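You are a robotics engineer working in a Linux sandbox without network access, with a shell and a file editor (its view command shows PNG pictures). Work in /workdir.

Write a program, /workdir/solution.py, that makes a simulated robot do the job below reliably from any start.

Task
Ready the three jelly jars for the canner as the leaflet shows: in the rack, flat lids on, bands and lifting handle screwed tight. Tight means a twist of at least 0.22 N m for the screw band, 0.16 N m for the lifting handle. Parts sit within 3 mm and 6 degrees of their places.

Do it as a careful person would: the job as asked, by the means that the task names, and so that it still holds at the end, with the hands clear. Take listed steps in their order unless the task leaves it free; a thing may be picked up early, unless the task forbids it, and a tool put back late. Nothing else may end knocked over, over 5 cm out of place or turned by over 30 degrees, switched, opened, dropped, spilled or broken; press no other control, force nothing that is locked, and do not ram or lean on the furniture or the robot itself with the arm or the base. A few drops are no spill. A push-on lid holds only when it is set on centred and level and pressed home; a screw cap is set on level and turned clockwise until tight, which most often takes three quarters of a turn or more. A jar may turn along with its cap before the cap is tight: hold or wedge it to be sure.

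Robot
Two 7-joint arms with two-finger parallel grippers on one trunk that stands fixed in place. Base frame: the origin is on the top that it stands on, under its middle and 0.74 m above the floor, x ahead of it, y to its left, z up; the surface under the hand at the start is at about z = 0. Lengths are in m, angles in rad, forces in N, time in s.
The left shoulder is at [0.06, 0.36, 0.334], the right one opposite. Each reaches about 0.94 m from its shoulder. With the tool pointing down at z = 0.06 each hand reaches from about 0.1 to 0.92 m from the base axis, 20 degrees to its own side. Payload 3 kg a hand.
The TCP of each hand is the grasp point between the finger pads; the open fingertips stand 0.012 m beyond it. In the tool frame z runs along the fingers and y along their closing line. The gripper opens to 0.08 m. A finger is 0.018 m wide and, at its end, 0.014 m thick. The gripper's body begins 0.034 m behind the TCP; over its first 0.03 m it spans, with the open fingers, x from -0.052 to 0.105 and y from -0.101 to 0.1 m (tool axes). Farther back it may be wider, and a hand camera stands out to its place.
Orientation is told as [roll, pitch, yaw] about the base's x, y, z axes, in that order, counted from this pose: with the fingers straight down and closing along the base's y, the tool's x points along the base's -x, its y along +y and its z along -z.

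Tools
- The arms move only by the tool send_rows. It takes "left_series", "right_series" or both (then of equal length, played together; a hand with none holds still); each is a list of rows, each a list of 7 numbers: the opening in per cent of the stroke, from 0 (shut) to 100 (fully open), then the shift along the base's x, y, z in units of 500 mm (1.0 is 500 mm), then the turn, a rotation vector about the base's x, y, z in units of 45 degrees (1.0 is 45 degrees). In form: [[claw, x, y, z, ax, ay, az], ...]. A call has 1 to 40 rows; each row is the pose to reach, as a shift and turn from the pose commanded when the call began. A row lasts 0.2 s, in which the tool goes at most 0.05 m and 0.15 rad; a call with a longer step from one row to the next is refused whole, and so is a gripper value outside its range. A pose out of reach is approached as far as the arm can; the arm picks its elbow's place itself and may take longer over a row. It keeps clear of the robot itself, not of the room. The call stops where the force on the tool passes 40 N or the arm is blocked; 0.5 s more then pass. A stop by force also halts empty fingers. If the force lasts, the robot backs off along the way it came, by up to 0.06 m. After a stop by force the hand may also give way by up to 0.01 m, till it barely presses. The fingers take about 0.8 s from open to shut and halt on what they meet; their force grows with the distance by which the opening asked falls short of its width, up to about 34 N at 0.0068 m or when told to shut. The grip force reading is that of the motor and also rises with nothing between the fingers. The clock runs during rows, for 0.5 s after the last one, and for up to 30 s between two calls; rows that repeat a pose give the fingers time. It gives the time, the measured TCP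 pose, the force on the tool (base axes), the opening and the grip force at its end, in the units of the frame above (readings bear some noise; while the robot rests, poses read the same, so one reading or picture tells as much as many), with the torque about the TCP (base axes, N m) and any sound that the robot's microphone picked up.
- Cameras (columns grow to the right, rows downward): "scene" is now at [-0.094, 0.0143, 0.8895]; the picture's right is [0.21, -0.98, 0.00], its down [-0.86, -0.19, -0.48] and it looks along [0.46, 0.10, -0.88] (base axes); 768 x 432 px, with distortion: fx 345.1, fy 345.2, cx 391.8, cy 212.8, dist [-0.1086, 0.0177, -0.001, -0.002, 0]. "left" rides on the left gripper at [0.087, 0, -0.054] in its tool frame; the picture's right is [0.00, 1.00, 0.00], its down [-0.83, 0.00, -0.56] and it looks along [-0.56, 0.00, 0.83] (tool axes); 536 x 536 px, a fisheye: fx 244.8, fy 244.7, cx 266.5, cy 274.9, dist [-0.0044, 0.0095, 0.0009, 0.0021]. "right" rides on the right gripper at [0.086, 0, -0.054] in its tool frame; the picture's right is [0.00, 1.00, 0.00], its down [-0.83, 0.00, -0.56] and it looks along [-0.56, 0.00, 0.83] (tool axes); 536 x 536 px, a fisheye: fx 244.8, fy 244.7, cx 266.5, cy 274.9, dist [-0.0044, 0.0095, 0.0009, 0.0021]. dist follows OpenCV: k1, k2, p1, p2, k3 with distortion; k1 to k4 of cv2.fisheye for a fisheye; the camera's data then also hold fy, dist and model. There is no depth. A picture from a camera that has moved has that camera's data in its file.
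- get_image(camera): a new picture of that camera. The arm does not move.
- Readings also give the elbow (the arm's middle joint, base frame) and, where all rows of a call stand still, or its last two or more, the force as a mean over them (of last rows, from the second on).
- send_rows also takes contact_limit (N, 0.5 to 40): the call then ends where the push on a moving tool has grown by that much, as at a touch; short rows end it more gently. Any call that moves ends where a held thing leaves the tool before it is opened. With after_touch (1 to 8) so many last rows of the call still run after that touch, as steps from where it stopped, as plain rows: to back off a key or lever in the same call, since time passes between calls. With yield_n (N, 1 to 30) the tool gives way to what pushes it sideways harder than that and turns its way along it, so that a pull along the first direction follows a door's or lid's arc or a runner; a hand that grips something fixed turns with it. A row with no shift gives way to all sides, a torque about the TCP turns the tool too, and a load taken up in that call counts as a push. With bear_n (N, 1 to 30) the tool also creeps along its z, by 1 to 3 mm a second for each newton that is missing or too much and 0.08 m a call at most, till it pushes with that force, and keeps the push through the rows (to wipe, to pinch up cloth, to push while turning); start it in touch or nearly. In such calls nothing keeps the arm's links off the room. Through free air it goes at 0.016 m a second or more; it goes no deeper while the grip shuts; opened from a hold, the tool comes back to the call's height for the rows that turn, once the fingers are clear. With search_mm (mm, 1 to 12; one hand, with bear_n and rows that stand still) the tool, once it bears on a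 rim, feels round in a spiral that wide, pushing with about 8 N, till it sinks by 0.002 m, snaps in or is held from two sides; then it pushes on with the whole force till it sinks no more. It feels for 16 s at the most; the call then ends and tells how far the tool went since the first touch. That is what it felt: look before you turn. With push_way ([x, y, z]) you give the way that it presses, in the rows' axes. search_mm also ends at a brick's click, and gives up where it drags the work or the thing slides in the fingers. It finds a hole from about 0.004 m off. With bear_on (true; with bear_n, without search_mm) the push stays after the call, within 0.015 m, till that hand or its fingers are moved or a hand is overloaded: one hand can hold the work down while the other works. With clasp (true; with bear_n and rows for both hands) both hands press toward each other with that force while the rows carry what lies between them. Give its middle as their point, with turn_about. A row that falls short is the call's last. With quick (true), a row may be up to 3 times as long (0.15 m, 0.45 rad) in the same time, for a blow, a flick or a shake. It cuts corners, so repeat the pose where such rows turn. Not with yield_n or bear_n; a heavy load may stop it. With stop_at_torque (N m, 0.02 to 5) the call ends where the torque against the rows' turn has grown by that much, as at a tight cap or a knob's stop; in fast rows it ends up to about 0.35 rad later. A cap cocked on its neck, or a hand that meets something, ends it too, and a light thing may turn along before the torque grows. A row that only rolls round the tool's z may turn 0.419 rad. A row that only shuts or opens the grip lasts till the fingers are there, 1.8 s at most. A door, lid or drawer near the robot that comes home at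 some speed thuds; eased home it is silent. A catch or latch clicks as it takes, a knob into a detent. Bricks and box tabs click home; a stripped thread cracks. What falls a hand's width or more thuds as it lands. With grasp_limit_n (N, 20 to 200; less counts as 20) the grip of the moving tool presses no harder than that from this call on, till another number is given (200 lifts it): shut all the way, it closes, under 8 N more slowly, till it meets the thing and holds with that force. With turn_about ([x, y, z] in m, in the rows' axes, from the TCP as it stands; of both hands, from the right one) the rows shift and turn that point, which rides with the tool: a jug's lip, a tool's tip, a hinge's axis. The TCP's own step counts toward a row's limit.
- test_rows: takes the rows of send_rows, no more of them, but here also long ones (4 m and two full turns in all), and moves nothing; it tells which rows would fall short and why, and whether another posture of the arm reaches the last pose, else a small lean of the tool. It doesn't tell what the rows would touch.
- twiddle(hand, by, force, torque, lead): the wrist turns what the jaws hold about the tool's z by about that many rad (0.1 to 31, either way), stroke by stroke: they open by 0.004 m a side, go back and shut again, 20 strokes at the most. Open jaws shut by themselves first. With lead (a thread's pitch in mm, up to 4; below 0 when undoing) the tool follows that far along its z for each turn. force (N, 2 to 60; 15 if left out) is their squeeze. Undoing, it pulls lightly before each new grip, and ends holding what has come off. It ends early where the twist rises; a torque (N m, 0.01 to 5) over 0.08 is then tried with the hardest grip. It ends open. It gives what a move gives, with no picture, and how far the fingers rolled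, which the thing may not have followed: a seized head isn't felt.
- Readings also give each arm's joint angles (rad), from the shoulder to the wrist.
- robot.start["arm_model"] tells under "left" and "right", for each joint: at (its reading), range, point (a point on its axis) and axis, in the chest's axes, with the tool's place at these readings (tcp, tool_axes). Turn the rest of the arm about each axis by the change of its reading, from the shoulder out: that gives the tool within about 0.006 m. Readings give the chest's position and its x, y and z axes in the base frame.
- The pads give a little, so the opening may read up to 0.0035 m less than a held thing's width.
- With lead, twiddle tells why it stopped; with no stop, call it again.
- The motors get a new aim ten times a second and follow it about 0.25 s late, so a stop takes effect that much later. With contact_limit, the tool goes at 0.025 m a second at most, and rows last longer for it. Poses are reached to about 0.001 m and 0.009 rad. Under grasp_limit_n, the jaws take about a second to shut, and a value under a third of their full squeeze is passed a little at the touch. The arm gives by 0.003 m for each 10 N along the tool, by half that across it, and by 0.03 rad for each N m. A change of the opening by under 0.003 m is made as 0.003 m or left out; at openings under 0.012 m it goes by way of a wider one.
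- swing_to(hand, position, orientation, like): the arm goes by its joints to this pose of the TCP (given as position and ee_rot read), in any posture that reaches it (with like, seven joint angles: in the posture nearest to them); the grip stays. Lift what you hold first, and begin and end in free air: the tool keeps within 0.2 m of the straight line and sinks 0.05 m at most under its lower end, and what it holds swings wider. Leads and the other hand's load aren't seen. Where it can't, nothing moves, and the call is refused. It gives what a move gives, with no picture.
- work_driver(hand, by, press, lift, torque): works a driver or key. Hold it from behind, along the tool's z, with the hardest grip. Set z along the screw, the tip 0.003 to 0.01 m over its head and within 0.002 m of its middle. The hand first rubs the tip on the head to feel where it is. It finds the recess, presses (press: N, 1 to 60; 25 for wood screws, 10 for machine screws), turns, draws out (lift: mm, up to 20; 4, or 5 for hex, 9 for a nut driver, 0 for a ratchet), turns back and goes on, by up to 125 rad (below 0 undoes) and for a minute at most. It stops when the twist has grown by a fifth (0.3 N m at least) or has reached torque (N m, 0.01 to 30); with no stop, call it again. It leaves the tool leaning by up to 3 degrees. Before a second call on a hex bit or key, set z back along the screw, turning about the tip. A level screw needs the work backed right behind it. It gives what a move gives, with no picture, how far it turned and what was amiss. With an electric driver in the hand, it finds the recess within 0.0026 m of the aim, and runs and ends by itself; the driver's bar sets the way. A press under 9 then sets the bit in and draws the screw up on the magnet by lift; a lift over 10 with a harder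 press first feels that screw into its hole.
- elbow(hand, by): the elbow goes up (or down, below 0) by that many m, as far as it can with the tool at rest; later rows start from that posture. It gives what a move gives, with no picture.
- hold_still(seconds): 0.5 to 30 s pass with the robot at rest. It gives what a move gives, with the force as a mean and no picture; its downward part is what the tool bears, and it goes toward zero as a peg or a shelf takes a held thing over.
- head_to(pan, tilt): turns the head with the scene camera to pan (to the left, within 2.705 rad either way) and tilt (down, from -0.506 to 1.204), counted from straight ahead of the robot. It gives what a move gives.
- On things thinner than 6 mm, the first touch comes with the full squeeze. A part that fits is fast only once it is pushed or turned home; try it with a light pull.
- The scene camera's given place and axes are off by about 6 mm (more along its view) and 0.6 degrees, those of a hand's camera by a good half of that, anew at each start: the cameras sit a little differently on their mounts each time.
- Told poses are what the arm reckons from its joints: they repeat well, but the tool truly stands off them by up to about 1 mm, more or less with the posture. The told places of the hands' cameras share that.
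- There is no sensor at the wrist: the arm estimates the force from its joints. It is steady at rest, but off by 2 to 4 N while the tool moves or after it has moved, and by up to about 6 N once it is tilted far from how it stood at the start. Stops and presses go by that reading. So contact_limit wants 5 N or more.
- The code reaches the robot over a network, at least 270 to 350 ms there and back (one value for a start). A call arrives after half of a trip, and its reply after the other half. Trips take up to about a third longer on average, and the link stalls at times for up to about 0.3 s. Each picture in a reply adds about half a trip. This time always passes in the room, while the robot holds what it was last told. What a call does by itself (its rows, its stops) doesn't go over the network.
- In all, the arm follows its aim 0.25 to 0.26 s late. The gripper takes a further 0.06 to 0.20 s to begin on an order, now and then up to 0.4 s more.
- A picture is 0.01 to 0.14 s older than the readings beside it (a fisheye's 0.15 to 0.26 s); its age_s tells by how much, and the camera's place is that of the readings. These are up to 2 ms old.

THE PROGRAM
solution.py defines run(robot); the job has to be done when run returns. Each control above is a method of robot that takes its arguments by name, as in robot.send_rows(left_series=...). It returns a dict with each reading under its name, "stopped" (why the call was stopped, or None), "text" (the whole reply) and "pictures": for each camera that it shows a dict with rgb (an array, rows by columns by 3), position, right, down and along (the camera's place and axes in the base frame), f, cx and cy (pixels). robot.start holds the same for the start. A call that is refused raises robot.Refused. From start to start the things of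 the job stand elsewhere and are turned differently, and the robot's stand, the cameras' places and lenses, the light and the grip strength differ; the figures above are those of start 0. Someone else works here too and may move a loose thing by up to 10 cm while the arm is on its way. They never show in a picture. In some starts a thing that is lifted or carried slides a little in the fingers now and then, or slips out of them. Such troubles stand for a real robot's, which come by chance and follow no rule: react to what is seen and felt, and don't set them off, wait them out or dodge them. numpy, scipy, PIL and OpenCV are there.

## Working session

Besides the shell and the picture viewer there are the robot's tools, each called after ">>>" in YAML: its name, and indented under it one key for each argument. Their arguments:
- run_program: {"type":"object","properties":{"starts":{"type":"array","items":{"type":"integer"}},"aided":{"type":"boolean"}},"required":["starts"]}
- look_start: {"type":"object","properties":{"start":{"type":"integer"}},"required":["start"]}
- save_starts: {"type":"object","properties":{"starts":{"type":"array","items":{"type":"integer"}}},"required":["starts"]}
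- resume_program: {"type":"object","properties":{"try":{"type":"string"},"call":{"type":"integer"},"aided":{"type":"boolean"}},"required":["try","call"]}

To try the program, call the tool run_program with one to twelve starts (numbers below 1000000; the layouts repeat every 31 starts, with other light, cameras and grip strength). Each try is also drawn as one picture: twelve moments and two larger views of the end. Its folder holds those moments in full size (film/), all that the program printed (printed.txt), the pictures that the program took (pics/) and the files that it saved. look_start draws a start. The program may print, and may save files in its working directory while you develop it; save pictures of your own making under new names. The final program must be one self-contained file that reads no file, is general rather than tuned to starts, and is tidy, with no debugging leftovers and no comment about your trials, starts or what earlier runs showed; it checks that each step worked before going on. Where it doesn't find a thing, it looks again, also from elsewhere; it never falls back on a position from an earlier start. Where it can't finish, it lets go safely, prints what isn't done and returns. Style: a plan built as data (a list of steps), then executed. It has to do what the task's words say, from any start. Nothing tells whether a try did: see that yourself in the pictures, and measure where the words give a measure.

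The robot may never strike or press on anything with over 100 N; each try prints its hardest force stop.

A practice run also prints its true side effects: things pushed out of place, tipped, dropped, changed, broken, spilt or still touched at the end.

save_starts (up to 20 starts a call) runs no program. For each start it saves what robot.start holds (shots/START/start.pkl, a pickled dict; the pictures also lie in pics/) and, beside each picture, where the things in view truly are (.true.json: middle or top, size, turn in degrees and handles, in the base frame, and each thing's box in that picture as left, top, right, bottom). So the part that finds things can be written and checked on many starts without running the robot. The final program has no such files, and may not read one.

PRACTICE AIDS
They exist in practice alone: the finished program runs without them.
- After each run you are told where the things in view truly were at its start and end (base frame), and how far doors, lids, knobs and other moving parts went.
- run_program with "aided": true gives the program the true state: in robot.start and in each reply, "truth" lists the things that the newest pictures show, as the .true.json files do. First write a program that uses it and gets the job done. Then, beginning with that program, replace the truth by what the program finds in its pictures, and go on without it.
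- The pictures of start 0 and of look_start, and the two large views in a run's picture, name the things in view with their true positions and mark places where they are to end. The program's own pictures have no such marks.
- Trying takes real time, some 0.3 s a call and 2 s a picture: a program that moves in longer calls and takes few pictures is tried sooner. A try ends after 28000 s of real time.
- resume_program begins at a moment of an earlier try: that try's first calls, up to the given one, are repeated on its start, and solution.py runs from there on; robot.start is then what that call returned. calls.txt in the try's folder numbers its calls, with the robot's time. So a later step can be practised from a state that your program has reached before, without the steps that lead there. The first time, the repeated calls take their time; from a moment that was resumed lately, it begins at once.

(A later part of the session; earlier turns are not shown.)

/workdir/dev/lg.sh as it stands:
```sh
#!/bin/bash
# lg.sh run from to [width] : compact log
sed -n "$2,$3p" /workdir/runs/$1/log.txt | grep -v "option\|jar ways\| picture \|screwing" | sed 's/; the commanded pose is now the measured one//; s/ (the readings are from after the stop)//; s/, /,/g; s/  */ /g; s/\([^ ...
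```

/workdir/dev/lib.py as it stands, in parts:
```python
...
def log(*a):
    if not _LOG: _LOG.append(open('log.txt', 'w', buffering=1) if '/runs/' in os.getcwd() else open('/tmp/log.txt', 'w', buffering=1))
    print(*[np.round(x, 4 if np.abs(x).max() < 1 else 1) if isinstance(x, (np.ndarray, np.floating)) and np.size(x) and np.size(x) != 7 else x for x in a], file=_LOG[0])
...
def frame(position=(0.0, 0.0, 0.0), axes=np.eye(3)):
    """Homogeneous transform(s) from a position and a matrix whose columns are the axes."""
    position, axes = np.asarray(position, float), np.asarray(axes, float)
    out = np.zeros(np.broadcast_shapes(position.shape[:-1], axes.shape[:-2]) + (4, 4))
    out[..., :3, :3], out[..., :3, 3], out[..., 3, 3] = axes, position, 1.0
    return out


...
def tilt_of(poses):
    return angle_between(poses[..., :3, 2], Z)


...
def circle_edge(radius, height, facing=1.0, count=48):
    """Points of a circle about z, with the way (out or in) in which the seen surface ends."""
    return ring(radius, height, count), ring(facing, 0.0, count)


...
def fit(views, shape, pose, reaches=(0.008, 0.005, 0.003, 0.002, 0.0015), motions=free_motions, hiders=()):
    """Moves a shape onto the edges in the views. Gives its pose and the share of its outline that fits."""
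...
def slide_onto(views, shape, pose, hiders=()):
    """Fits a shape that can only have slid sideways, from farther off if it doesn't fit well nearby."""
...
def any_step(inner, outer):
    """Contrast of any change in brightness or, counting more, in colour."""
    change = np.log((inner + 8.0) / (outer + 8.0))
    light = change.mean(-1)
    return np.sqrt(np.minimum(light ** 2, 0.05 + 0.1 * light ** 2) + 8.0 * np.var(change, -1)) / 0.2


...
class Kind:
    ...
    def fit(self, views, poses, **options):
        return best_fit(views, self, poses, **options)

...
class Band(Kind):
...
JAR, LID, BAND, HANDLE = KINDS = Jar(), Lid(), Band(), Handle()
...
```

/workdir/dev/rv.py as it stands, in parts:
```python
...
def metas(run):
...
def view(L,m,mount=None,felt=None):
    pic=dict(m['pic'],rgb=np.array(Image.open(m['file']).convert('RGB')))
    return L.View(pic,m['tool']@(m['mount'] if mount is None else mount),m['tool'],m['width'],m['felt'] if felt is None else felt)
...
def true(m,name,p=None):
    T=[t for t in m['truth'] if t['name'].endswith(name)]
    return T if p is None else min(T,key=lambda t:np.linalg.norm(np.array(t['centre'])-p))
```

```bash
cd /workdir; time python3 dev/slip.py 023_start0 023_start1 023_start4 023_start9 023_start18 023_start24 2>&1 | grep " G " | cut -c1-150; dev/lg.sh 023_start18 440 465 200
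```

```text
start0 48   G jar true [-0.3 -0.2  0.2] tilt 0/0 | fit [-0.   0.8 -0.9  0.4] 0.58 -> 0.70 diff [-0.3 -0.2]
start0 65   G jar true [ 1.  -0.   0.3] tilt 0/0 | fit [ 0.   0.9 -0.3  0.8] 0.42 -> 0.46 diff [ 0.2 -0.7]
start0 158   G jar true [ 0.6 -0.8  0.1] tilt 0/1 | fit [ 0.2  0.6 -1.2  0.4] 0.54 -> 0.59 diff [-0.1 -0.2]
start0 184   G jar true [-0.1 -1.2 -0.4] tilt 0/0 | fit [-0.   0.5 -1.5 -0. ] 0.54 -> 0.54 diff [0. 0.]
start0 203   G lid true [ 0.8 -0.5 -0.7] tilt 0/1 | fit [-0.   1.4 -1.6 -0.1] 0.74 -> 0.81 diff [0.3 0.8]
start0 210   G lid true [ 1.2 -0.3 -0.3] tilt 3/3 | fit [ 0.   0.8 -1.8 -1. ] 0.73 -> 0.86 diff [ 0.1 -0.1]
start0 229   G lid true [ 0.5 -0.2 -0.2] tilt 0/0 | fit [-0.6  0.9 -1.1  0.7] 0.64 -> 0.86 diff [0.2 0.5]
start0 250   G lid true [-1.5 -0.2 -0.2] tilt 0/1 | fit [ 0.2  1.7 -3.7 -0.5] 0.65 -> 0.94 diff [-1.2 -2.5]
start0 268   G band true [ 1.4 -0.   0.1] tilt 0/0 | fit [ 0.6  1.2 -2.1  0.2] 0.53 -> 0.61 diff [-0.7  0.8]
start0 313   G band true [ 0.5  0.2 -0.9] tilt 0/0 | fit [ 0.1  1.5 -0.6 -2.7] 0.39 -> 0.43 diff [ 0.8 -1.8]
start0 356   G band true [ 0.8  0.4 -0.1] tilt 0/0 | fit [-0.   1.3 -1.9 -0.8] 0.73 -> 0.81 diff [-0.2  0. ]
start0 402   G handle true [-0.5 -0.6  0.3] tilt 0/0 | fit [ 0.   0.5 -1.4  4.3] 0.55 -> 0.56 diff [-0.1 -0.8]
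start1 46   G jar true [-1.4 -0.6  0.1] tilt 0/0 | fit [ 0.   0.5 -0.5 -0.5] 0.37 -> 0.52 diff [-0.4  3. ]
start1 63   G jar true [-0.9  0.8 -1. ] tilt 0/0 | fit [ 0.1  0.4 -0.2  0.2] 0.37 -> 0.58 diff [-0.2  3.8]
start1 86   G jar true [ 0.1  1.  -0.8] tilt 0/2 | fit [-1.   0.8 -0.1  9.6] 0.54 -> 0.73 diff [1.7 9.9]
start1 111   G jar true [ 0.8  0.7 -0.3] tilt 0/0 | fit [-0.1  1.1 -1.1  0.6] 0.52 -> 0.56 diff [0.2 0.2]
start1 129   G lid true [-0.8  0.9 -0.8] tilt 0/0 | fit [-0.8  1.1 -1.4  1.3] 0.50 -> 0.90 diff [ 1.3 -2.3]
start1 146   G lid true [-0.2  0.9 -0.2] tilt 0/0 | fit [-0.8  0.6 -0.8  0.7] 0.74 -> 0.89 diff [ 0.8 -1.7]
start1 163   G lid true [-0.2 -0.1 -0.4] tilt 0/1 | fit [ 0.   1.  -2.5  0.7] 0.53 -> 0.64 diff [-0.6  0.5]
start1 182   G band true [-0.8  0.8  0.2] tilt 0/0 | fit [-0.   0.6 -0.7 -0.6] 0.58 -> 0.60 diff [0.  0.2]
start4 47   G jar true [ 0.5 -1.   0.3] tilt 0/0 | fit [-0.8  0.3 -0.7 -0.9] 0.75 -> 0.82 diff [ 0.1 -0.8]
start4 70   G jar true [ 2.1 -0.8  0.6] tilt 0/0 | fit [0.  0.6 1.3 1.9] 0.29 -> 0.47 diff [2.3 1.8]
start4 90   G jar true [0.2 1.  1.5] tilt 0/1 | fit [-0.2  1.   0.3 -0.1] 0.62 -> 0.81 diff [0.8 0.9]
start4 92   G jar true [0.1 0.6 1.8] tilt 8/8 | fit [ 0.   0.4  1.2 -4.1] 0.61 -> 0.68 diff [ 1.7 -3.1]
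start4 116   G jar true [1.3 0.2 0.5] tilt 0/1 | fit [-0.   0.6 -0.8  1.4] 0.34 -> 0.36 diff [-0.3 -0.5]
start4 143   G jar true [ 2.4  0.  -1.6] tilt 0/5 | fit [ 0.7  0.4 -1.8  4.1] 0.30 -> 0.61 diff [-0.3  4.1]
start4 146   G jar true [ 1.8 -0.5 -1.1] tilt 8/3 | fit [-0.2  0.1  0.5  5.8] 0.16 -> 0.51 diff [2.  5.8]
start4 170   G jar true [ 0.7  0.7 -0.6] tilt 0/0 | fit [-0.2  0.4 -0.1  1.8] 0.44 -> 0.45 diff [0.1 0.1]
start4 197   G jar true [ 0.3 -0.1  0.5] tilt 0/0 | fit [ 0.   0.8 -0.5  0.3] 0.39 -> 0.44 diff [ 0.2 -1.1]
start4 199   G jar true [1.6 0.  0.5] tilt 6/6 | fit [ 0.   0.5 -0.6  0.1] 0.42 -> 0.48 diff [ 0.1 -1.3]
start4 222   G jar true [ 0.2 -0.1  3.1] tilt 0/2 | fit [ 0.5  0.4  2.  -1.8] 0.24 -> 0.53 diff [ 2.9 -2.5]
start4 245   G jar true [ 1.2 -0.1  0.1] tilt 0/0 | fit [ 0.1  0.5 -1.7  0.5] 0.52 -> 0.61 diff [-0.4 -1. ]
start4 264   G jar true [-1.1  0.6  2.9] tilt 0/3 | fit [-1.4  0.6 -0.9 -1.9] 0.16 -> 0.91 diff [-4.  -9.1]
start4 266   G jar true [-0.9  0.7  2.9] tilt 5/8 | fit [-1.2  0.6 -1.2 -2.9] 0.18 -> 0.83 diff [ -4.4 -10. ]
start4 289   G jar true [0.2 0.6 0. ] tilt 0/0 | fit [-0.   0.4 -1.   0.8] 0.54 -> 0.55 diff [-0.1 -0.1]
start4 307   G lid true [ 0.5  0.  -0.6] tilt 0/0 | fit [ 1.2  0.9 -1.4  1.3] 0.58 -> 0.91 diff [-0.5  2.5]
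start4 324   G lid true [-1.   0.2 -0.3] tilt 0/0 | fit [-0.   0.5 -0.9  0.9] 0.67 -> 0.83 diff [0.6 1.4]
start4 341   G lid true [-1.   0.6  0.1] tilt 0/0 | fit [-0.   0.8 -1.2  1.1] 0.82 -> 0.96 diff [0.  0.7]
start4 358   G band true [0.2 0.7 0.5] tilt 0/0 | fit [ 0.   1.  -1.  -0.6] 0.54 -> 0.58 diff [ 0.1 -0.2]
start4 469   G band true [ 2.6  1.2 -1.4] tilt 0/2 | fit [ 0.2  1.5  3.2 -7.4] 0.23 -> 0.36 diff [ 4.1 -6.9]
start4 525   G band true [ 0.9  0.4 -0.3] tilt 0/0 | fit [-0.   0.9 -2.3 -0.7] 0.51 -> 0.52 diff [ 0.2 -0.3]
start9 48   G jar true [-0.8 -0.5  0.2] tilt 0/0 | fit [-0.   0.5 -0.8 -0.3] 0.42 -> 0.61 diff [-0.5  2.8]
start9 65   G jar true [-0.  -0.8 -0.4] tilt 0/0 | fit [-0.   0.3 -0.7  0.1] 0.35 -> 0.79 diff [-0.6  2.8]
start9 85   G jar true [ 0.3 -0.2  0.1] tilt 0/0 | fit [ 0.1  0.5 -0.9  1.6] 0.42 -> 0.60 diff [0.4 1.2]
start9 106   G lid true [-0.1 -0.3  0.2] tilt 0/0 | fit [-0.7  1.1 -0.6  0.5] 0.63 -> 0.73 diff [ 0.8 -0.4]
start9 133   G lid true [-0.1 -0.3 -0.4] tilt 0/2 | fit [ 0.9  1.  -2.2  1.9] 0.78 -> 0.84 diff [-0.8  0.2]
start9 153   G lid true [ 0.1  0.2 -0.3] tilt 0/0 | fit [ 0.1  0.9 -2.3  0. ] 0.46 -> 0.80 diff [-0.7 -1.7]
start9 170   G lid true [-0.5 -0.1 -0.1] tilt 0/1 | fit [ 0.   1.1 -2.  -0.1] 0.81 -> 0.85 diff [-0.  -0.4]
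start9 187   G band true [ 0.6 -0.1  0.1] tilt 0/0 | fit [-0.   0.8 -1.4 -0.3] 0.76 -> 0.79 diff [ 0.  -0.3]
start9 235   G band true [-0.7 -0.2  1.5] tilt 0/0 | fit [-1.   0.3  1.6 -3.3] 0.46 -> 0.45 diff [ 1.2 -1.4]
start9 357   G band true [-1.2 -0.5  1.2] tilt 0/3 | fit [ -0.2   0.6   1.6 -13.4] 0.35 -> 0.48 diff [ 0.7 -8.6]
start9 359   G band true [-1.8 -0.   1.5] tilt 7/5 | fit [ -0.3   0.6   2.  -14.8] 0.29 -> 0.43 diff [ 1.2 -9.9]
start9 389   G band true [ 0.6  0.1 -0.4] tilt 0/1 | fit [ 0.5  0.6 -0.9 -1.7] 0.48 -> 0.56 diff [-0.   0.5]
start9 412   G band true [1.3 0.4 0.1] tilt 0/0 | fit [ 1.1  0.6 -1.6  0. ] 0.67 -> 0.82 diff [-1.   1.3]
start9 486   G handle true [-0.8  0.1  2.7] tilt 0/3 | fit [ 0.2  1.3 -0.3  6.3] 0.44 -> 0.57 diff [0.3 7. ]
start9 490   G handle true [-1.1  0.8  2.9] tilt 85/82 | fit [ 0.   1.2 -0.1 -0.5] 0.61 -> 0.60 diff [0.5 0.2]
start9 567   G handle true [0.1 0.3 2.9] tilt 0/4 | fit [-0.1  0.4  0.   5.8] 0.39 -> 0.59 diff [ 0.9 -2.8]
start9 576   G handle true [-0.2  0.4  2.4] tilt 91/87 | fit [-0.1  0.3  1.   5.4] 0.40 -> 0.66 diff [ 1.8 -3.1]
start9 607   G handle true [-0.5 -0.3 -0.5] tilt 0/0 | fit [ 0.1 -0.1 -0.7  5.6] 0.42 -> 0.57 diff [-0.8  5.1]
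start9 612   G handle true [-0.8 -0.3  1.2] tilt 85/83 | fit [ 0.   0.1  0.5 -0.2] 0.36 -> 0.71 diff [ 0.4 -0.7]
start18 47   G jar true [0.5 0.4 0.1] tilt 0/1 | fit [ 0.   0.8 -0.3  0.9] 0.38 -> 0.51 diff [-1.3  0.8]
start18 88   G jar true [-0.4  0.2  0.9] tilt 15/15 | fit [-0.1 -0.2 -0.2  0.2] 0.92 -> 0.95 diff [0.  0.2]
start18 114   G jar true [1.1 0.3 1.3] tilt 0/0 | fit [-0.   0.9  1.1  0.4] 0.41 -> 0.61 diff [ 0.9 -0.9]
start18 135   G jar true [-0.3  0.3  0.8] tilt 15/14 | fit [-0.4  0.6 -1.8 -3.4] 0.20 -> 0.35 diff [-1.  -2.6]
start18 157   G jar true [ 0.5  0.7 -0.2] tilt 0/0 | fit [ 0.   0.8 -0.4  0.9] 0.49 -> 0.50 diff [-0.   0.1]
start18 194   G lid true [0.7 0.2 0.1] tilt 0/1 | fit [ 0.8  0.7 -2.4  0.5] 0.63 -> 0.70 diff [-1.4 -1. ]
start18 212   G lid true [-0.  -0.6  0.3] tilt 0/0 | fit [-0.1  0.7  0.1  3.5] 0.51 -> 0.69 diff [1.8 4.6]
start18 219   G lid true [-0.1 -0.3 -0.1] tilt 8/8 | fit [ 1.4  0.7 -1.5  4.1] 0.43 -> 0.84 diff [0.2 5.2]
start24 49   G jar true [-0.9 -0.2  0.5] tilt 0/1 | fit [ 0.  -0.6 -0.6 -0.7] 0.40 -> 0.56 diff [-0.  -1.4]
start24 66   G jar true [-1.1  0.1 -0.3] tilt 0/0 | fit [ 0.1 -0.3 -0.7  0. ] 0.27 -> 0.45 diff [-1.3  0.9]
start24 83   G jar true [ 1.7 -0.2 -0.8] tilt 0/2 | fit [ 0.7 -1.  -2.2  5.1] 0.49 -> 0.57 diff [-0.1  0.5]
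start24 102   G lid true [-0.7  0.1  0.2] tilt 0/1 | fit [-0.7  0.9 -1.4  1.5] 0.76 -> 0.81 diff [ 0.8 -0.3]
start24 119   G lid true [-0.1  0.4  0.5] tilt 0/1 | fit [ 0.   1.1 -1.6  1. ] 0.71 -> 0.73 diff [-0.  -0.2]
start24 136   G lid true [0.9 0.  0.3] tilt 0/1 | fit [-0.6  0.9 -0.4  0.1] 0.45 -> 0.89 diff [1.1 0.9]
start24 155   G band true [ 1.1 -0.  -0.2] tilt 0/0 | fit [ 0.6 -0.7 -1.3 -0.2] 0.68 -> 0.72 diff [-0.4  0.3]
start24 258   G band true [ 0.5 -0.3 -1.6] tilt 0/0 | fit [ 0.1 -0.4 -0.4 -1.9] 0.53 -> 0.56 diff [ 0.7 -0.8]
start24 345   G band true [-0.5  0.   0.3] tilt 0/1 | fit [ 0.8 -0.8 -0.9  0.2] 0.43 -> 0.47 diff [-0.3 -0.3]
start24 369   G band true [0.1 0.4 0.3] tilt 0/0 | fit [-0.  -0.9 -1.1 -1.5] 0.47 -> 0.52 diff [-0.1 -0.6]
start24 517   G handle true [-0.  -1.  -3.1] tilt 0/2 | fit [-0.2  0.6 -3.7  3. ] 0.45 -> 0.61 diff [-0.2  3.3]
 #165 l 359.1 [.327,-.0578,.1012] [-.002,.07,-1.047] F [1.0,.6,-1.8] Tz -.16 w .0698 q [1.8,.4,-.75,2.34,.48,.63,-.38] 
route left [ .2799 -.2024 .1098] [ 1.2 .48 -.01 2.02 .01 .64 -.38] 1
 #166 l 361.4 [.2799,-.2028,.1102] [.0,.003,-1.565] F [1.1,.8,-1.2] Tz -.03 w .0698 q [1.18,.48,.02,2.01,-.02,.65,-.36] 
 near lid [ .308 -.3816] [ .1893 -.2969 . ] [ .112 -.0929] .90
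 ERR lid [.2 .3 .5] tilt .0 true 0 [.28,-.203,.029] -99.0
 #168 l 363.4 [.2799,-.2023,.0946] [.0,.002,-1.574] F [.3,.4,-1.7] Tz .05 w .0698 q [1.18,.52,.02,2.01,-.02,.61,-.36] 
 #169 l 366.6 [.281,-.203,.0399] [-.001,-.005,-1.574] F [.0,-.6,-1.9] Tz -.07 w .0698 q [1.17,.64,.03,1.99,-.03,.51,-.36] 
 #170 l 368.6 [.2809,-.203,.04] [-.002,-.007,-1.574] F [.0,-.6,-1.8] Tz -.07 w .0471 q [1.17,.64,.03,1.99,-.03,.51,-.36] 
 hold (.2 .0 10.5 p.0 r.0) sighted (-.8 .7 10.0 p-1.5 r.4) .91
 ERR lid by touch [ .2 -.1 .5] tilt .4 true 1 [.281,-.203,.03] -99.0
 #172 l 370.8 [.2811,-.2028,.0981] [-.002,-.005,-1.574] F [-.5,1.2,-1.6] Tz -.08 w .0471 q [1.16,.51,.04,2.01,-.03,.61,-.36] 
route left [ .4027 -.0101 .1355] [ .85 .21 -.03 2.39 .01 .55 -.49] 1
 #173 l 372.7 [.3963,-.0295,.133] [-.005,-.009,-1.331] F [.2,.4,-.9] Tz -.06 w .0 q [.84,.23,.01,2.35,.01,.55,-.48] ['stopped (left hand): the held thing left the tool']
TROUBLE the lid is no longer between the fingers
 #174 l 374.3 [.3958,-.0306,.1731] [-.004,-.009,-1.334] F [-.5,-.1,-1.1] Tz -.24 w .0 q [.84,.14,.02,2.34,.01,.65,-.48] 
 #175 l 375.5 [.3956,-.0301,.1827] [-.004,-.009,-1.334] F [.0,1.0,.1] Tz -.04 w .0 q [.84,.12,.02,2.34,.01,.67,-.48] 
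real	0m6.795s
user	0m6.646s
sys	0m0.240s
```

```bash
cd /workdir; cat > dev/t_band.py <<'E'
import sys,re; sys.path.insert(0,'/workdir/dev')
import numpy as np, lib as L, rv
from lib import *
class Inner(Band):
    def outline(self, eye): return circle_edge(0.0183, 0.0068, -1.0, 48)
class Both(Band):
    @staticmethod
    def contrast(i,o): return np.maximum(Band.contrast(i,o), 0.7*any_step(i,o))
R=[]
for run in ('023_start0','023_start1','023_start4','023_start9','023_start24'):
    M=rv.metas(run); n=None; ns=[]
    for l in open('runs/'+run+'/log.txt'):
        m=re.match(r'  #(\d+) picture',l)
        if m: n=int(m.group(1))
        if 'placed? band' in l: ns.append(n)
    for n in ns:
        m=M[n]; v=rv.view(L,m); t=rv.true(m,'band',m['tool'][:3,3]); p=np.array(t['centre'])
        if t['tilt']>10: p=np.array([*m['tool'][:2,3],0.063])
        out=[]
        for K in (BAND,Inner(),Both()):
            pose,s=slide_onto([v],K,frame(p)); tp,ts=fit([v],K,pose,(0.004,0.003,0.002,0.0015),tipping)
            out+=[s,np.linalg.norm(pose[:2,3]-p[:2])*1000,ts-s,np.degrees(tilt_of(tp))]
        R.append([t['tilt']]+out)
        if t['tilt']>3 or min(out[0::4])<0.5: print(run,n,t['tilt'],np.round(out,2))
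R=np.array(R); g=R[:,0]<3
print(g.sum()); print(np.percentile(R[g,1:],[0,10,50,90,100],axis=0).round(2))
E
python3 dev/t_band.py
```

```text
023_start0 376 0 [ 0.5   1.38  0.03  1.76  0.79  1.39  0.03  1.93  0.63  1.25 -0.    1.19]
023_start1 202 69 [ 0.32  8.08  0.02  8.51  0.46  8.   -0.02  2.99  0.43  7.78  0.04  2.57]
023_start4 419 0 [ 0.43  0.21  0.02  1.1   0.71  0.19  0.02  1.38  0.62  0.24 -0.    0.28]
023_start4 429 0 [0.42 0.23 0.03 1.47 0.69 0.24 0.08 3.18 0.62 0.28 0.01 0.36]
023_start4 439 0 [ 0.45  0.29  0.02  1.12  0.71  0.14  0.02  1.25  0.65  0.63 -0.    0.13]
023_start4 449 0 [0.41 1.06 0.02 1.26 0.66 1.1  0.07 3.   0.62 1.41 0.   0.16]
023_start4 504 0 [ 0.39  0.34 -0.01  2.16  0.56  0.52  0.13  3.15  0.62  1.33  0.01  1.53]
023_start4 549 69 [ 0.23  4.01  0.01  3.73  0.4   4.24  0.05  7.74  0.28  2.07 -0.    2.91]
023_start24 327 0 [0.46 1.82 0.05 1.81 0.67 1.69 0.09 3.12 0.68 1.93 0.02 0.94]
74
[[ 0.39  0.21 -0.01  0.37  0.54  0.1   0.    0.37  0.62  0.24 -0.01  0.13]
 [ 0.51  0.42  0.02  0.96  0.66  0.2   0.01  1.17  0.65  0.51  0.    0.59]
 [ 0.71  0.8   0.04  1.4   0.77  0.71  0.08  2.06  0.77  0.91  0.02  1.  ]
 [ 0.88  1.49  0.08  1.98  0.83  1.37  0.15  3.17  0.91  1.5   0.06  1.45]
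 [ 0.89  2.    0.14  2.86  0.92  1.94  0.26  4.51  0.94  1.96  0.12  1.95]]
```

```bash
cd /workdir; tail -32 runs/025_start1/solution.py; grep -h -B3 -A1 "turned" runs/023_start0/log.txt runs/023_start24/log.txt | grep "^  #\|turned" | sed 's/, /,/g; s/  */ /g; s/\([^0-9]\)0\./\1./g; s/q \[[^]]*\]//; s/; the commanded pose is now the measured one//; s/stopped in //' | cut -c1-170 | sed -n 1,120p
```

```text
def quiet():
    sys.stdout=open('log.txt','w',buffering=1)

def near(x,c,r=0.03):
    print('   T',' | '.join('%s %s y%d t%d'%(t['name'].split()[-1],t['centre'],t['yaw'],t['tilt']) for t in x.truth if 'yaw' in t and (np.hypot(t['centre'][0]-c[0],t['centre'][1]-c[1])<r or 'rack' in t['name'])))
def relyaw(x,c,a='band',b='jar',r=0.03):
    T=x.r.get('truth') or []
    f=lambda n:[t for t in T if t['name'].split()[-1]==n and np.hypot(t['centre'][0]-c[0],t['centre'][1]-c[1])<r]
    A,B=f(a),f(b)
    if not A or not B: return 'none'
    return '%s y%d %s y%d z%.3f rel %d'%(b,B[0]['yaw'],a,A[0]['yaw'],A[0]['centre'][2],(A[0]['yaw']-B[0]['yaw'])%360)

def run(robot):
    quiet(); x=X(robot); h='right'; c=(0.406,-0.11)
    def T():
        x.truth=x.r.get('truth'); print('      ',relyaw(x,c), [(t['centre'],t['tilt']) for t in x.truth if t['name'].endswith(('jar','rack')) and np.hypot(t['centre'][0]-c[0],t['centre'][1]-c[1])<0.06 and t['centre'][1]>-0.125 and t['centre'][1]<-0.09], np.round(x.r[h+'_joint angles'],2))
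    def roll(by,pace,g=0,dz=0,**k):
        n=int(abs(by)/pace)+1
        x.rows(h,[[g,0,0,dz*i/n/0.5,0,0,-by*i/n/(np.pi/4)] for i in range(1,n+1)],**k); T()
    def press(f,n=5): x.rows(h,[[0]*7]*n,bear_n=f,push_way=[0,0,-1.]); T()
    x.grip(h,0); T()
    roll(5.2,0.3,bear_n=8.)
    x.grip(h,87.5); T()
    roll(-3.6,0.4,g=87.5)
    x.grip(h,0); T()
    roll(2.1,0.3,bear_n=8.)
    press(24.)
    x.rows(h,[[0]*7]*3); T()
    for k in range(6):
        roll(0.2,0.05,bear_n=24.)
    x.grip(h,87.5); T()
    x.rel(h,np.array([0,0,0.07]),v=0.025); T()
 #281 l 725.8 [.4043,.0883,.0741] [.006,.007,1.356] F [.6,1.3,1.9] Tz -.2 w .0553  
 #282 l 727.6 [.4047,.0875,.0739] [.009,.01,1.356] F [-4.9,4.5,26.8] Tz -.21 w .0553  
 #283 l 736.3 [.4056,.0875,.0703] [.019,.003,-2.59] F [.8,2.4,2.1] Tz -.01 w .0553  ['row 21 (left hand): the torque grew by the amount asked']
 turned 3.95 [('band',[.406,.088,.065],-174.0,1),('jar',[.405,.088,.034],-148.0,1),('rack',[.352,.09,.013],-92.0,0)]
 #284 l 738.2 [.4055,.0874,.07] [.024,.007,-2.592] F [-6.5,7.9,26.3] Tz .01 w .0553  
 #285 l 740.3 [.406,.0873,.0697] [.026,.007,-2.841] F [-6.4,8.5,28.4] Tz -.11 w .0553  
 turned 4.19 [('band',[.406,.087,.065],172.0,1),('jar',[.405,.088,.034],-148.0,1),('rack',[.352,.09,.013],-92.0,0)]
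 #286 l 743.1 [.4058,.0868,.0688] [.024,.007,2.439] F [-5.8,8.6,27.1] Tz -.22 w .0553  
 turned 5.20 [('band',[.405,.087,.064],114.0,1),('jar',[.405,.087,.034],-149.0,1),('rack',[.352,.09,.013],-92.0,0)]
 #287 l 745.4 [.4057,.0867,.069] [.024,.007,2.437] F [1.8,2.1,.4] Tz -.18 w .0703  
 #294 l 763.3 [.4045,.087,.0695] [.002,-.004,1.297] F [1.8,1.6,.7] Tz -.08 w .0553  
 #295 l 765.1 [.4048,.0868,.0644] [.0,.0,1.297] F [-4.5,4.3,25.4] Tz -.02 w .0549  
 #296 l 768.5 [.4056,.0863,.0628] [.0,-.01,-.611] F [-4.3,4.9,29.9] Tz -.11 w .0549  
 turned 7.11 [('band',[.405,.087,.062],3.0,0),('jar',[.405,.087,.034],-149.0,0),('rack',[.352,.09,.013],-92.0,0)]
 #297 l 777.0 [.4057,.0866,.0622] [.002,-.005,-1.845] F [1.2,1.0,1.7] Tz -.05 w .0549  ['row 26 (left hand): the torque grew by the amount asked']
 turned 8.34 [('band',[.406,.087,.062],-68.0,0),('jar',[.406,.087,.034],-171.0,0),('rack',[.353,.089,.013],-92.0,0)]
 #298 l 778.8 [.4059,.0864,.062] [.0,-.003,-1.847] F [-5.3,6.4,27.2] Tz -.06 w .0549  
 #299 l 781.0 [.4061,.0867,.0623] [-.002,-.003,-1.969] F [-1.1,3.2,4.8] Tz -.03 w .0549  ['row 4 (left hand): the torque grew by the amount asked']
 turned 8.46 [('band',[.406,.087,.062],-75.0,0),('jar',[.406,.087,.034],-178.0,0),('rack',[.353,.089,.013],-92.0,0)]
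 #300 l 782.4 [.4056,.0867,.0618] [-.002,-.003,-1.969] F [1.1,1.6,-1.7] Tz -.01 w .0696  
 #326 r 830.2 [.3294,.1357,.0743] [.007,.008,-1.393] F [-1.3,-.5,1.9] Tz -.11 w .0553  
 #327 r 832.0 [.3292,.1361,.0733] [.004,.007,-1.391] F [-5.3,-8.1,29.1] Tz -.15 w .0553  
 #328 r 840.7 [.3301,.1368,.0692] [.001,.002,-.304] F [-4.2,-7.4,27.7] Tz -.22 w .0553  
 turned 5.20 [('band',[.33,.137,.064],-83.0,0),('jar',[.33,.137,.034],173.0,0),('rack',[.353,.09,.013],-92.0,0)]
 #329 r 842.8 [.3301,.1367,.0693] [.0,.0,-.304] F [-.4,-.3,1.1] Tz -.21 w .0703  
 #335 r 859.1 [.3305,.1365,.0706] [-.003,-.005,-1.52] F [-.7,.0,1.4] Tz -.12 w .0549  
 #336 r 860.9 [.3301,.137,.0693] [-.002,.0,-1.52] F [-5.5,-7.8,28.2] Tz -.07 w .0549  
 #337 r 863.8 [.3302,.1376,.0677] [.002,.002,2.857] F [-7.0,-8.4,27.8] Tz -.21 w .0549  
 turned 7.10 [('band',[.33,.138,.062],168.0,0),('jar',[.33,.138,.034],173.0,0),('rack',[.354,.09,.013],-93.0,0)]
 #338 r 871.0 [.3302,.1382,.067] [.0,-.005,1.921] F [-.5,-2.3,3.1] Tz -.06 w .0549  ['row 20 (right hand): the torque grew by the amount asked']
 turned 8.04 [('band',[.33,.138,.062],114.0,0),('jar',[.33,.138,.034],173.0,0),('rack',[.354,.091,.013],-93.0,0)]
 #339 r 872.9 [.3305,.1387,.0668] [.002,-.007,1.92] F [-5.3,-11.6,27.7] Tz -.09 w .0549  
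 #340 r 874.5 [.3304,.1391,.0671] [.002,-.012,1.841] F [-1.3,-2.4,5.0] Tz -.01 w .0549  ['row 3 (right hand): the torque grew by the amount asked']
 turned 8.12 [('band',[.331,.139,.062],110.0,0),('jar',[.331,.139,.034],170.0,0),('rack',[.354,.092,.013],-93.0,0)]
 #341 r 876.3 [.3303,.1391,.067] [.0,-.012,1.84] F [.1,-1.0,1.3] Tz -.08 w .07  
 #369 l 928.7 [.3253,.0489,.0744] [.0,.002,1.101] F [1.9,2.0,1.6] Tz -.2 w .0542  
 #370 l 930.6 [.3266,.0471,.0742] [-.002,.004,1.103] F [-2.9,8.8,28.3] Tz -.19 w .0542  
 #371 l 938.5 [.3265,.0476,.0699] [-.002,.002,2.187] F [-.8,4.1,29.2] Tz -.21 w .0546  
 turned 5.20 [('band',[.326,.047,.064],3.0,0),('jar',[.326,.047,.034],-140.0,0),('rack',[.354,.092,.013],-93.0,0)]
 #372 l 940.5 [.3267,.0477,.0701] [-.002,.002,2.187] F [1.6,1.5,.4] Tz -.15 w .0703  
 #379 l 958.5 [.3236,.0473,.0707] [.005,-.002,1.098] F [1.1,1.8,.8] Tz -.18 w .0546  
 #380 l 960.3 [.3246,.0464,.0699] [.002,.001,1.096] F [-1.9,7.0,28.2] Tz -.12 w .0546  
 #381 l 963.2 [.3253,.0467,.0686] [.002,-.007,-.81] F [-1.0,8.2,25.9] Tz -.12 w .0546  
 turned 7.11 [('band',[.325,.047,.062],-105.0,0),('jar',[.325,.047,.034],-139.0,0),('rack',[.354,.091,.013],-93.0,0)]
 #382 l 969.5 [.3259,.0464,.0678] [.002,-.005,-1.811] F [1.2,1.3,-.1] Tz .03 w .0546  ['row 21 (left hand): the torque grew by the amount asked']
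 turned 8.11 [('band',[.326,.046,.062],-163.0,0),('jar',[.326,.046,.034],-143.0,0),('rack',[.354,.091,.013],-93.0,0)]
 #383 l 971.4 [.3261,.0462,.0675] [.002,-.005,-1.811] F [-4.6,8.4,26.1] Tz .05 w .0546  
 #384 l 973.8 [.3267,.0463,.0677] [.002,-.005,-2.052] F [-2.7,9.4,29.6] Tz -.01 w .0546  
 turned 8.35 [('band',[.327,.046,.061],-176.0,0),('jar',[.327,.046,.034],-156.0,0),('rack',[.354,.091,.013],-93.0,0)]
 #385 l 982.7 [.3271,.0462,.0678] [.002,-.004,2.988] F [1.0,.9,2.8] Tz -.18 w .0546  ['row 26 (left hand): the torque grew by the amount asked']
 turned 9.59 [('band',[.327,.046,.062],113.0,0),('jar',[.327,.046,.034],134.0,0),('rack',[.354,.091,.013],-93.0,0)]
 #386 l 984.6 [.3272,.046,.0676] [.0,-.002,2.988] F [-4.9,7.9,27.2] Tz -.18 w .0546  
 #387 l 986.1 [.3272,.046,.0678] [.0,.002,2.917] F [-.6,2.3,2.3] Tz -.09 w .0546  ['row 3 (left hand): the torque grew by the amount asked']
 turned 9.66 [('band',[.327,.046,.062],109.0,0),('jar',[.327,.046,.034],130.0,0),('rack',[.354,.09,.013],-93.0,0)]
 #388 l 987.5 [.3271,.046,.0677] [.0,.002,2.917] F [.5,.8,-.8] Tz -.05 w .0696  
 #415 l 1041.0 [.3543,.0902,.1253] [.002,-.002,1.03] F [2.4,.4,2.5] Tz -.13 w .0329  
 #416 l 1042.9 [.3545,.09,.1253] [.002,-.002,1.03] F [-3.2,6.0,20.8] Tz -.18 w .0329  
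 #417 l 1047.6 [.3543,.0899,.1248] [.0,-.007,-1.524] F [-.9,3.1,2.4] Tz .03 w .0329  ['row 14 (left hand): the torque grew by the amount asked']
 turned 2.55 [('handle',[.354,.09,.076],-59.0,0),('rack',[.354,.09,.013],-93.0,0)]
 #418 l 1049.5 [.3543,.0898,.1247] [.002,-.01,-1.524] F [-5.1,7.4,22.0] Tz -.01 w .0329  
 #419 l 1051.7 [.3545,.0897,.1247] [.002,-.012,-1.773] F [-5.2,8.2,23.2] Tz -.11 w .0329  
 turned 2.80 [('handle',[.354,.09,.076],-73.0,0),('rack',[.354,.09,.013],-93.0,0)]
 #420 l 1054.7 [.3545,.09,.1243] [.002,-.011,2.314] F [-4.9,8.6,23.8] Tz -.3 w .0329  
 turned 5.00 [('handle',[.354,.09,.075],161.0,0),('rack',[.354,.09,.013],-93.0,0)]
 #421 l 1057.2 [.3543,.0902,.1243] [.002,-.011,2.314] F [2.0,.7,.6] Tz -.37 w .0479  
 #430 r 1076.8 [.3544,.0901,.125] [.0,-.002,-1.518] F [-.9,.4,.9] Tz -.07 w .0325  
 #431 r 1078.6 [.3544,.0903,.125] [.0,-.002,-1.52] F [-4.9,-7.0,22.1] Tz -.1 w .0325  
 #432 r 1085.3 [.3551,.091,.1233] [-.001,-.007,-.435] F [-6.4,-5.0,21.5] Tz -.02 w .0322  
 turned 10.20 [('handle',[.355,.091,.075],-133.0,0),('rack',[.355,.091,.013],-93.0,0)]
 #433 r 1087.3 [.355,.0907,.1233] [-.001,-.007,-.435] F [-.3,-.3,.3] Tz .0 w .0479  
 #439 r 1103.4 [.3547,.0905,.123] [.007,.002,-1.782] F [-1.3,.9,.6] Tz -.08 w .0325  
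 #440 r 1105.2 [.3548,.0908,.123] [.007,.005,-1.78] F [-6.1,-6.6,20.3] Tz -.06 w .0325  
 #441 r 1112.0 [.3555,.0913,.1211] [.009,.005,-.696] F [-2.6,-5.9,22.7] Tz -.21 w .0322  
 turned 15.40 [('handle',[.355,.091,.074],-75.0,0),('rack',[.355,.091,.013],-93.0,0)]
 #442 r 1114.2 [.3553,.0911,.1211] [.009,.005,-.695] F [-.3,.0,.9] Tz -.25 w .0479  
 #448 r 1130.4 [.355,.091,.1229] [.005,.001,-1.782] F [-.1,.1,.6] Tz -.06 w .0333  
 #449 r 1132.3 [.3552,.0912,.1228] [.003,.003,-1.784] F [-4.9,-7.4,20.5] Tz -.09 w .0333  
 #450 r 1139.6 [.3554,.0919,.1215] [.007,.002,-.698] F [-3.8,-3.3,22.0] Tz .14 w .0329  
 turned 20.59 [('handle',[.355,.092,.073],-12.0,0),('rack',[.355,.092,.013],-93.0,0)]
 #451 r 1141.5 [.3555,.0915,.1214] [.007,.002,-.699] F [.0,.8,.4] Tz .02 w .0479  
 #457 r 1158.1 [.3557,.0916,.1219] [.002,-.005,-1.78] F [-.6,2.5,.2] Tz -.1 w .0336  
 #458 r 1160.0 [.3559,.0919,.1218] [.002,-.004,-1.78] F [-5.9,-5.0,21.4] Tz -.13 w .0336  
 #459 r 1162.9 [.3563,.0913,.1213] [.002,.002,2.51] F [-6.1,-7.7,21.5] Tz -.14 w .0336  
 turned 22.59 [('handle',[.356,.092,.073],-126.0,0),('rack',[.356,.092,.013],-93.0,0)]
 #460 r 1175.3 [.3564,.0925,.1207] [.003,-.011,.609] F [-5.0,-5.5,22.9] Tz -.1 w .0336  
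 turned 24.49 [('handle',[.357,.093,.072],125.0,0),('rack',[.357,.093,.013],-94.0,0)]
 #461 r 1179.6 [.3561,.0923,.1206] [.006,-.007,.042] F [-1.8,-1.2,1.0] Tz -.12 w .0336  ['row 13 (right hand): the torque grew by the amount asked']
 turned 25.05 [('handle',[.357,.093,.072],93.0,0),('rack',[.357,.092,.013],-93.0,0)]
 #462 r 1181.4 [.3563,.0925,.1205] [.006,-.009,.042] F [-6.3,-8.0,21.1] Tz -.11 w .0336  
 #463 r 1184.2 [.3572,.0938,.1191] [.007,-.01,-.192] F [-2.8,-5.8,20.8] Tz .12 w .0333  
 turned 25.29 [('handle',[.357,.094,.072],86.0,0),('rack',[.357,.094,.013],-94.0,0)]
 #464 r 1186.2 [.3579,.0935,.1167] [.014,-.007,-.393] F [-.5,.1,.5] Tz -.06 w .0318  ['row 6 (right hand): the torque grew by the amount asked']
 turned 25.49 [('handle',[.357,.094,.072],87.0,0),('rack',[.357,.094,.013],-93.0,0)]
 #465 r 1188.0 [.358,.0938,.1167] [.012,-.005,-.391] F [-5.9,-7.7,22.1] Tz .0 w .0318  
 #466 r 1189.3 [.3583,.0947,.1167] [.016,-.007,-.409] F [-.6,-.9,.5] Tz -.15 w .0318  ['row 2 (right hand): the torque grew by the amount asked']
 turned 25.51 [('handle',[.358,.095,.072],86.0,0),('rack',[.358,.095,.013],-94.0,0)]
 #467 r 1190.9 [.3583,.0947,.1166] [.016,-.007,-.407] F [.1,-.2,-.3] Tz -.15 w .0479  
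 #168 r 318.6 [.4039,-.1101,.0744] [-.005,.004,-2.175] F [.5,-1.0,-1.2] Tz .09 w .0552  
 #169 r 320.4 [.4051,-.1094,.0735] [-.005,.012,-2.174] F [-6.5,-4.8,27.3] Tz .02 w .0552  
 #170 r 326.7 [.4055,-.1095,.0691] [.0,.003,-1.085] F [-4.9,-2.1,29.1] Tz .11 w .0552  
 turned 5.19 [('band',[.405,-.109,.064],95.0,0),('jar',[.405,-.109,.034],-82.0,0),('rack',[.352,-.11,.013],-90.0,0)]
 #171 r 328.6 [.4053,-.1095,.069] [.0,.005,-1.085] F [.6,-1.1,-.9] Tz .04 w .0703  
 #178 r 346.2 [.4039,-.1085,.0703] [-.002,.002,-2.107] F [-.7,-.6,-.5] Tz .16 w .0546  
 #179 r 348.0 [.4058,-.1084,.0695] [-.005,.005,-2.108] F [-6.4,-6.8,27.2] Tz .11 w .0546  
 #180 r 350.9 [.4054,-.1089,.0678] [.002,.006,2.267] F [-4.8,-8.9,26.7] Tz .08 w .0546  
 turned 7.10 [('band',[.405,-.108,.062],-15.0,0),('jar',[.405,-.108,.034],-81.0,0),('rack',[.353,-.11,.013],-90.0,0)]
 #181 r 356.1 [.4053,-.1085,.0675] [.002,-.003,1.243] F [-.8,-1.6,.1] Tz .13 w .0546  ['stops so far: 1,the hardest at 40 N','row 22 (right hand): the force on the tool p
 turned 8.13 [('band',[.406,-.108,.062],-74.0,0),('jar',[.405,-.108,.034],-87.0,0),('rack',[.353,-.109,.013],-90.0,0)]
 #196 r 386.2 [.4055,-.1071,.0709] [.0,.003,-2.106] F [-.3,-.1,-1.2] Tz .12 w .0552  ['stops so far: 1,the hardest at 40 N']
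 #197 r 388.1 [.4064,-.1063,.067] [.002,.009,-2.107] F [-4.1,-4.8,27.0] Tz .09 w .0552  ['stops so far: 1,the hardest at 40 N']
 #198 r 390.3 [.4072,-.1061,.067] [.003,-.002,-2.26] F [1.0,-.3,1.0] Tz .08 w .0552  ['stops so far: 2,the hardest at 40 N','row 5 (right hand): the force on the tool pas
 turned 8.28 [('band',[.406,-.108,.062],-81.0,1),('jar',[.405,-.108,.034],-94.0,1),('rack',[.353,-.109,.013],-90.0,0)]
 #216 l 432.9 [.4052,-.109,.0698] [.002,-.003,1.096] F [1.5,-.6,1.8] Tz .05 w .0546  ['stops so far: 2,the hardest at 40 N']
 #217 l 434.7 [.4057,-.1106,.0672] [.0,.002,1.1] F [-3.6,6.3,28.0] Tz .26 w .0546  ['stops so far: 2,the hardest at 40 N']
 #218 l 442.5 [.4063,-.1108,.0672] [-.007,-.009,-.347] F [-.3,.0,-.1] Tz .02 w .0546  ['stops so far: 3,the hardest at 40 N','row 31 (left hand): the force on the tool pa
 turned 9.73 [('band',[.407,-.111,.062],-166.0,0),('jar',[.407,-.111,.034],-177.0,0),('rack',[.354,-.11,.013],-91.0,0)]
 #238 l 488.2 [.4059,-.11,.0709] [.0,.005,1.169] F [-.7,-.9,.2] Tz -.07 w .0546  ['stops so far: 3,the hardest at 40 N']
 #239 l 490.1 [.4069,-.1117,.0673] [.0,.009,1.17] F [-3.7,6.0,27.4] Tz .05 w .0546  ['stops so far: 3,the hardest at 40 N']
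 #240 l 491.8 [.4065,-.1122,.0674] [.0,.009,1.068] F [-.2,.0,2.2] Tz .06 w .0546  ['stops so far: 3,the hardest at 40 N','row 3 (left hand): the torque grew by the amount
 turned 9.83 [('band',[.407,-.111,.062],-175.0,0),('jar',[.407,-.111,.034],173.0,0),('rack',[.354,-.11,.013],-91.0,0)]
```

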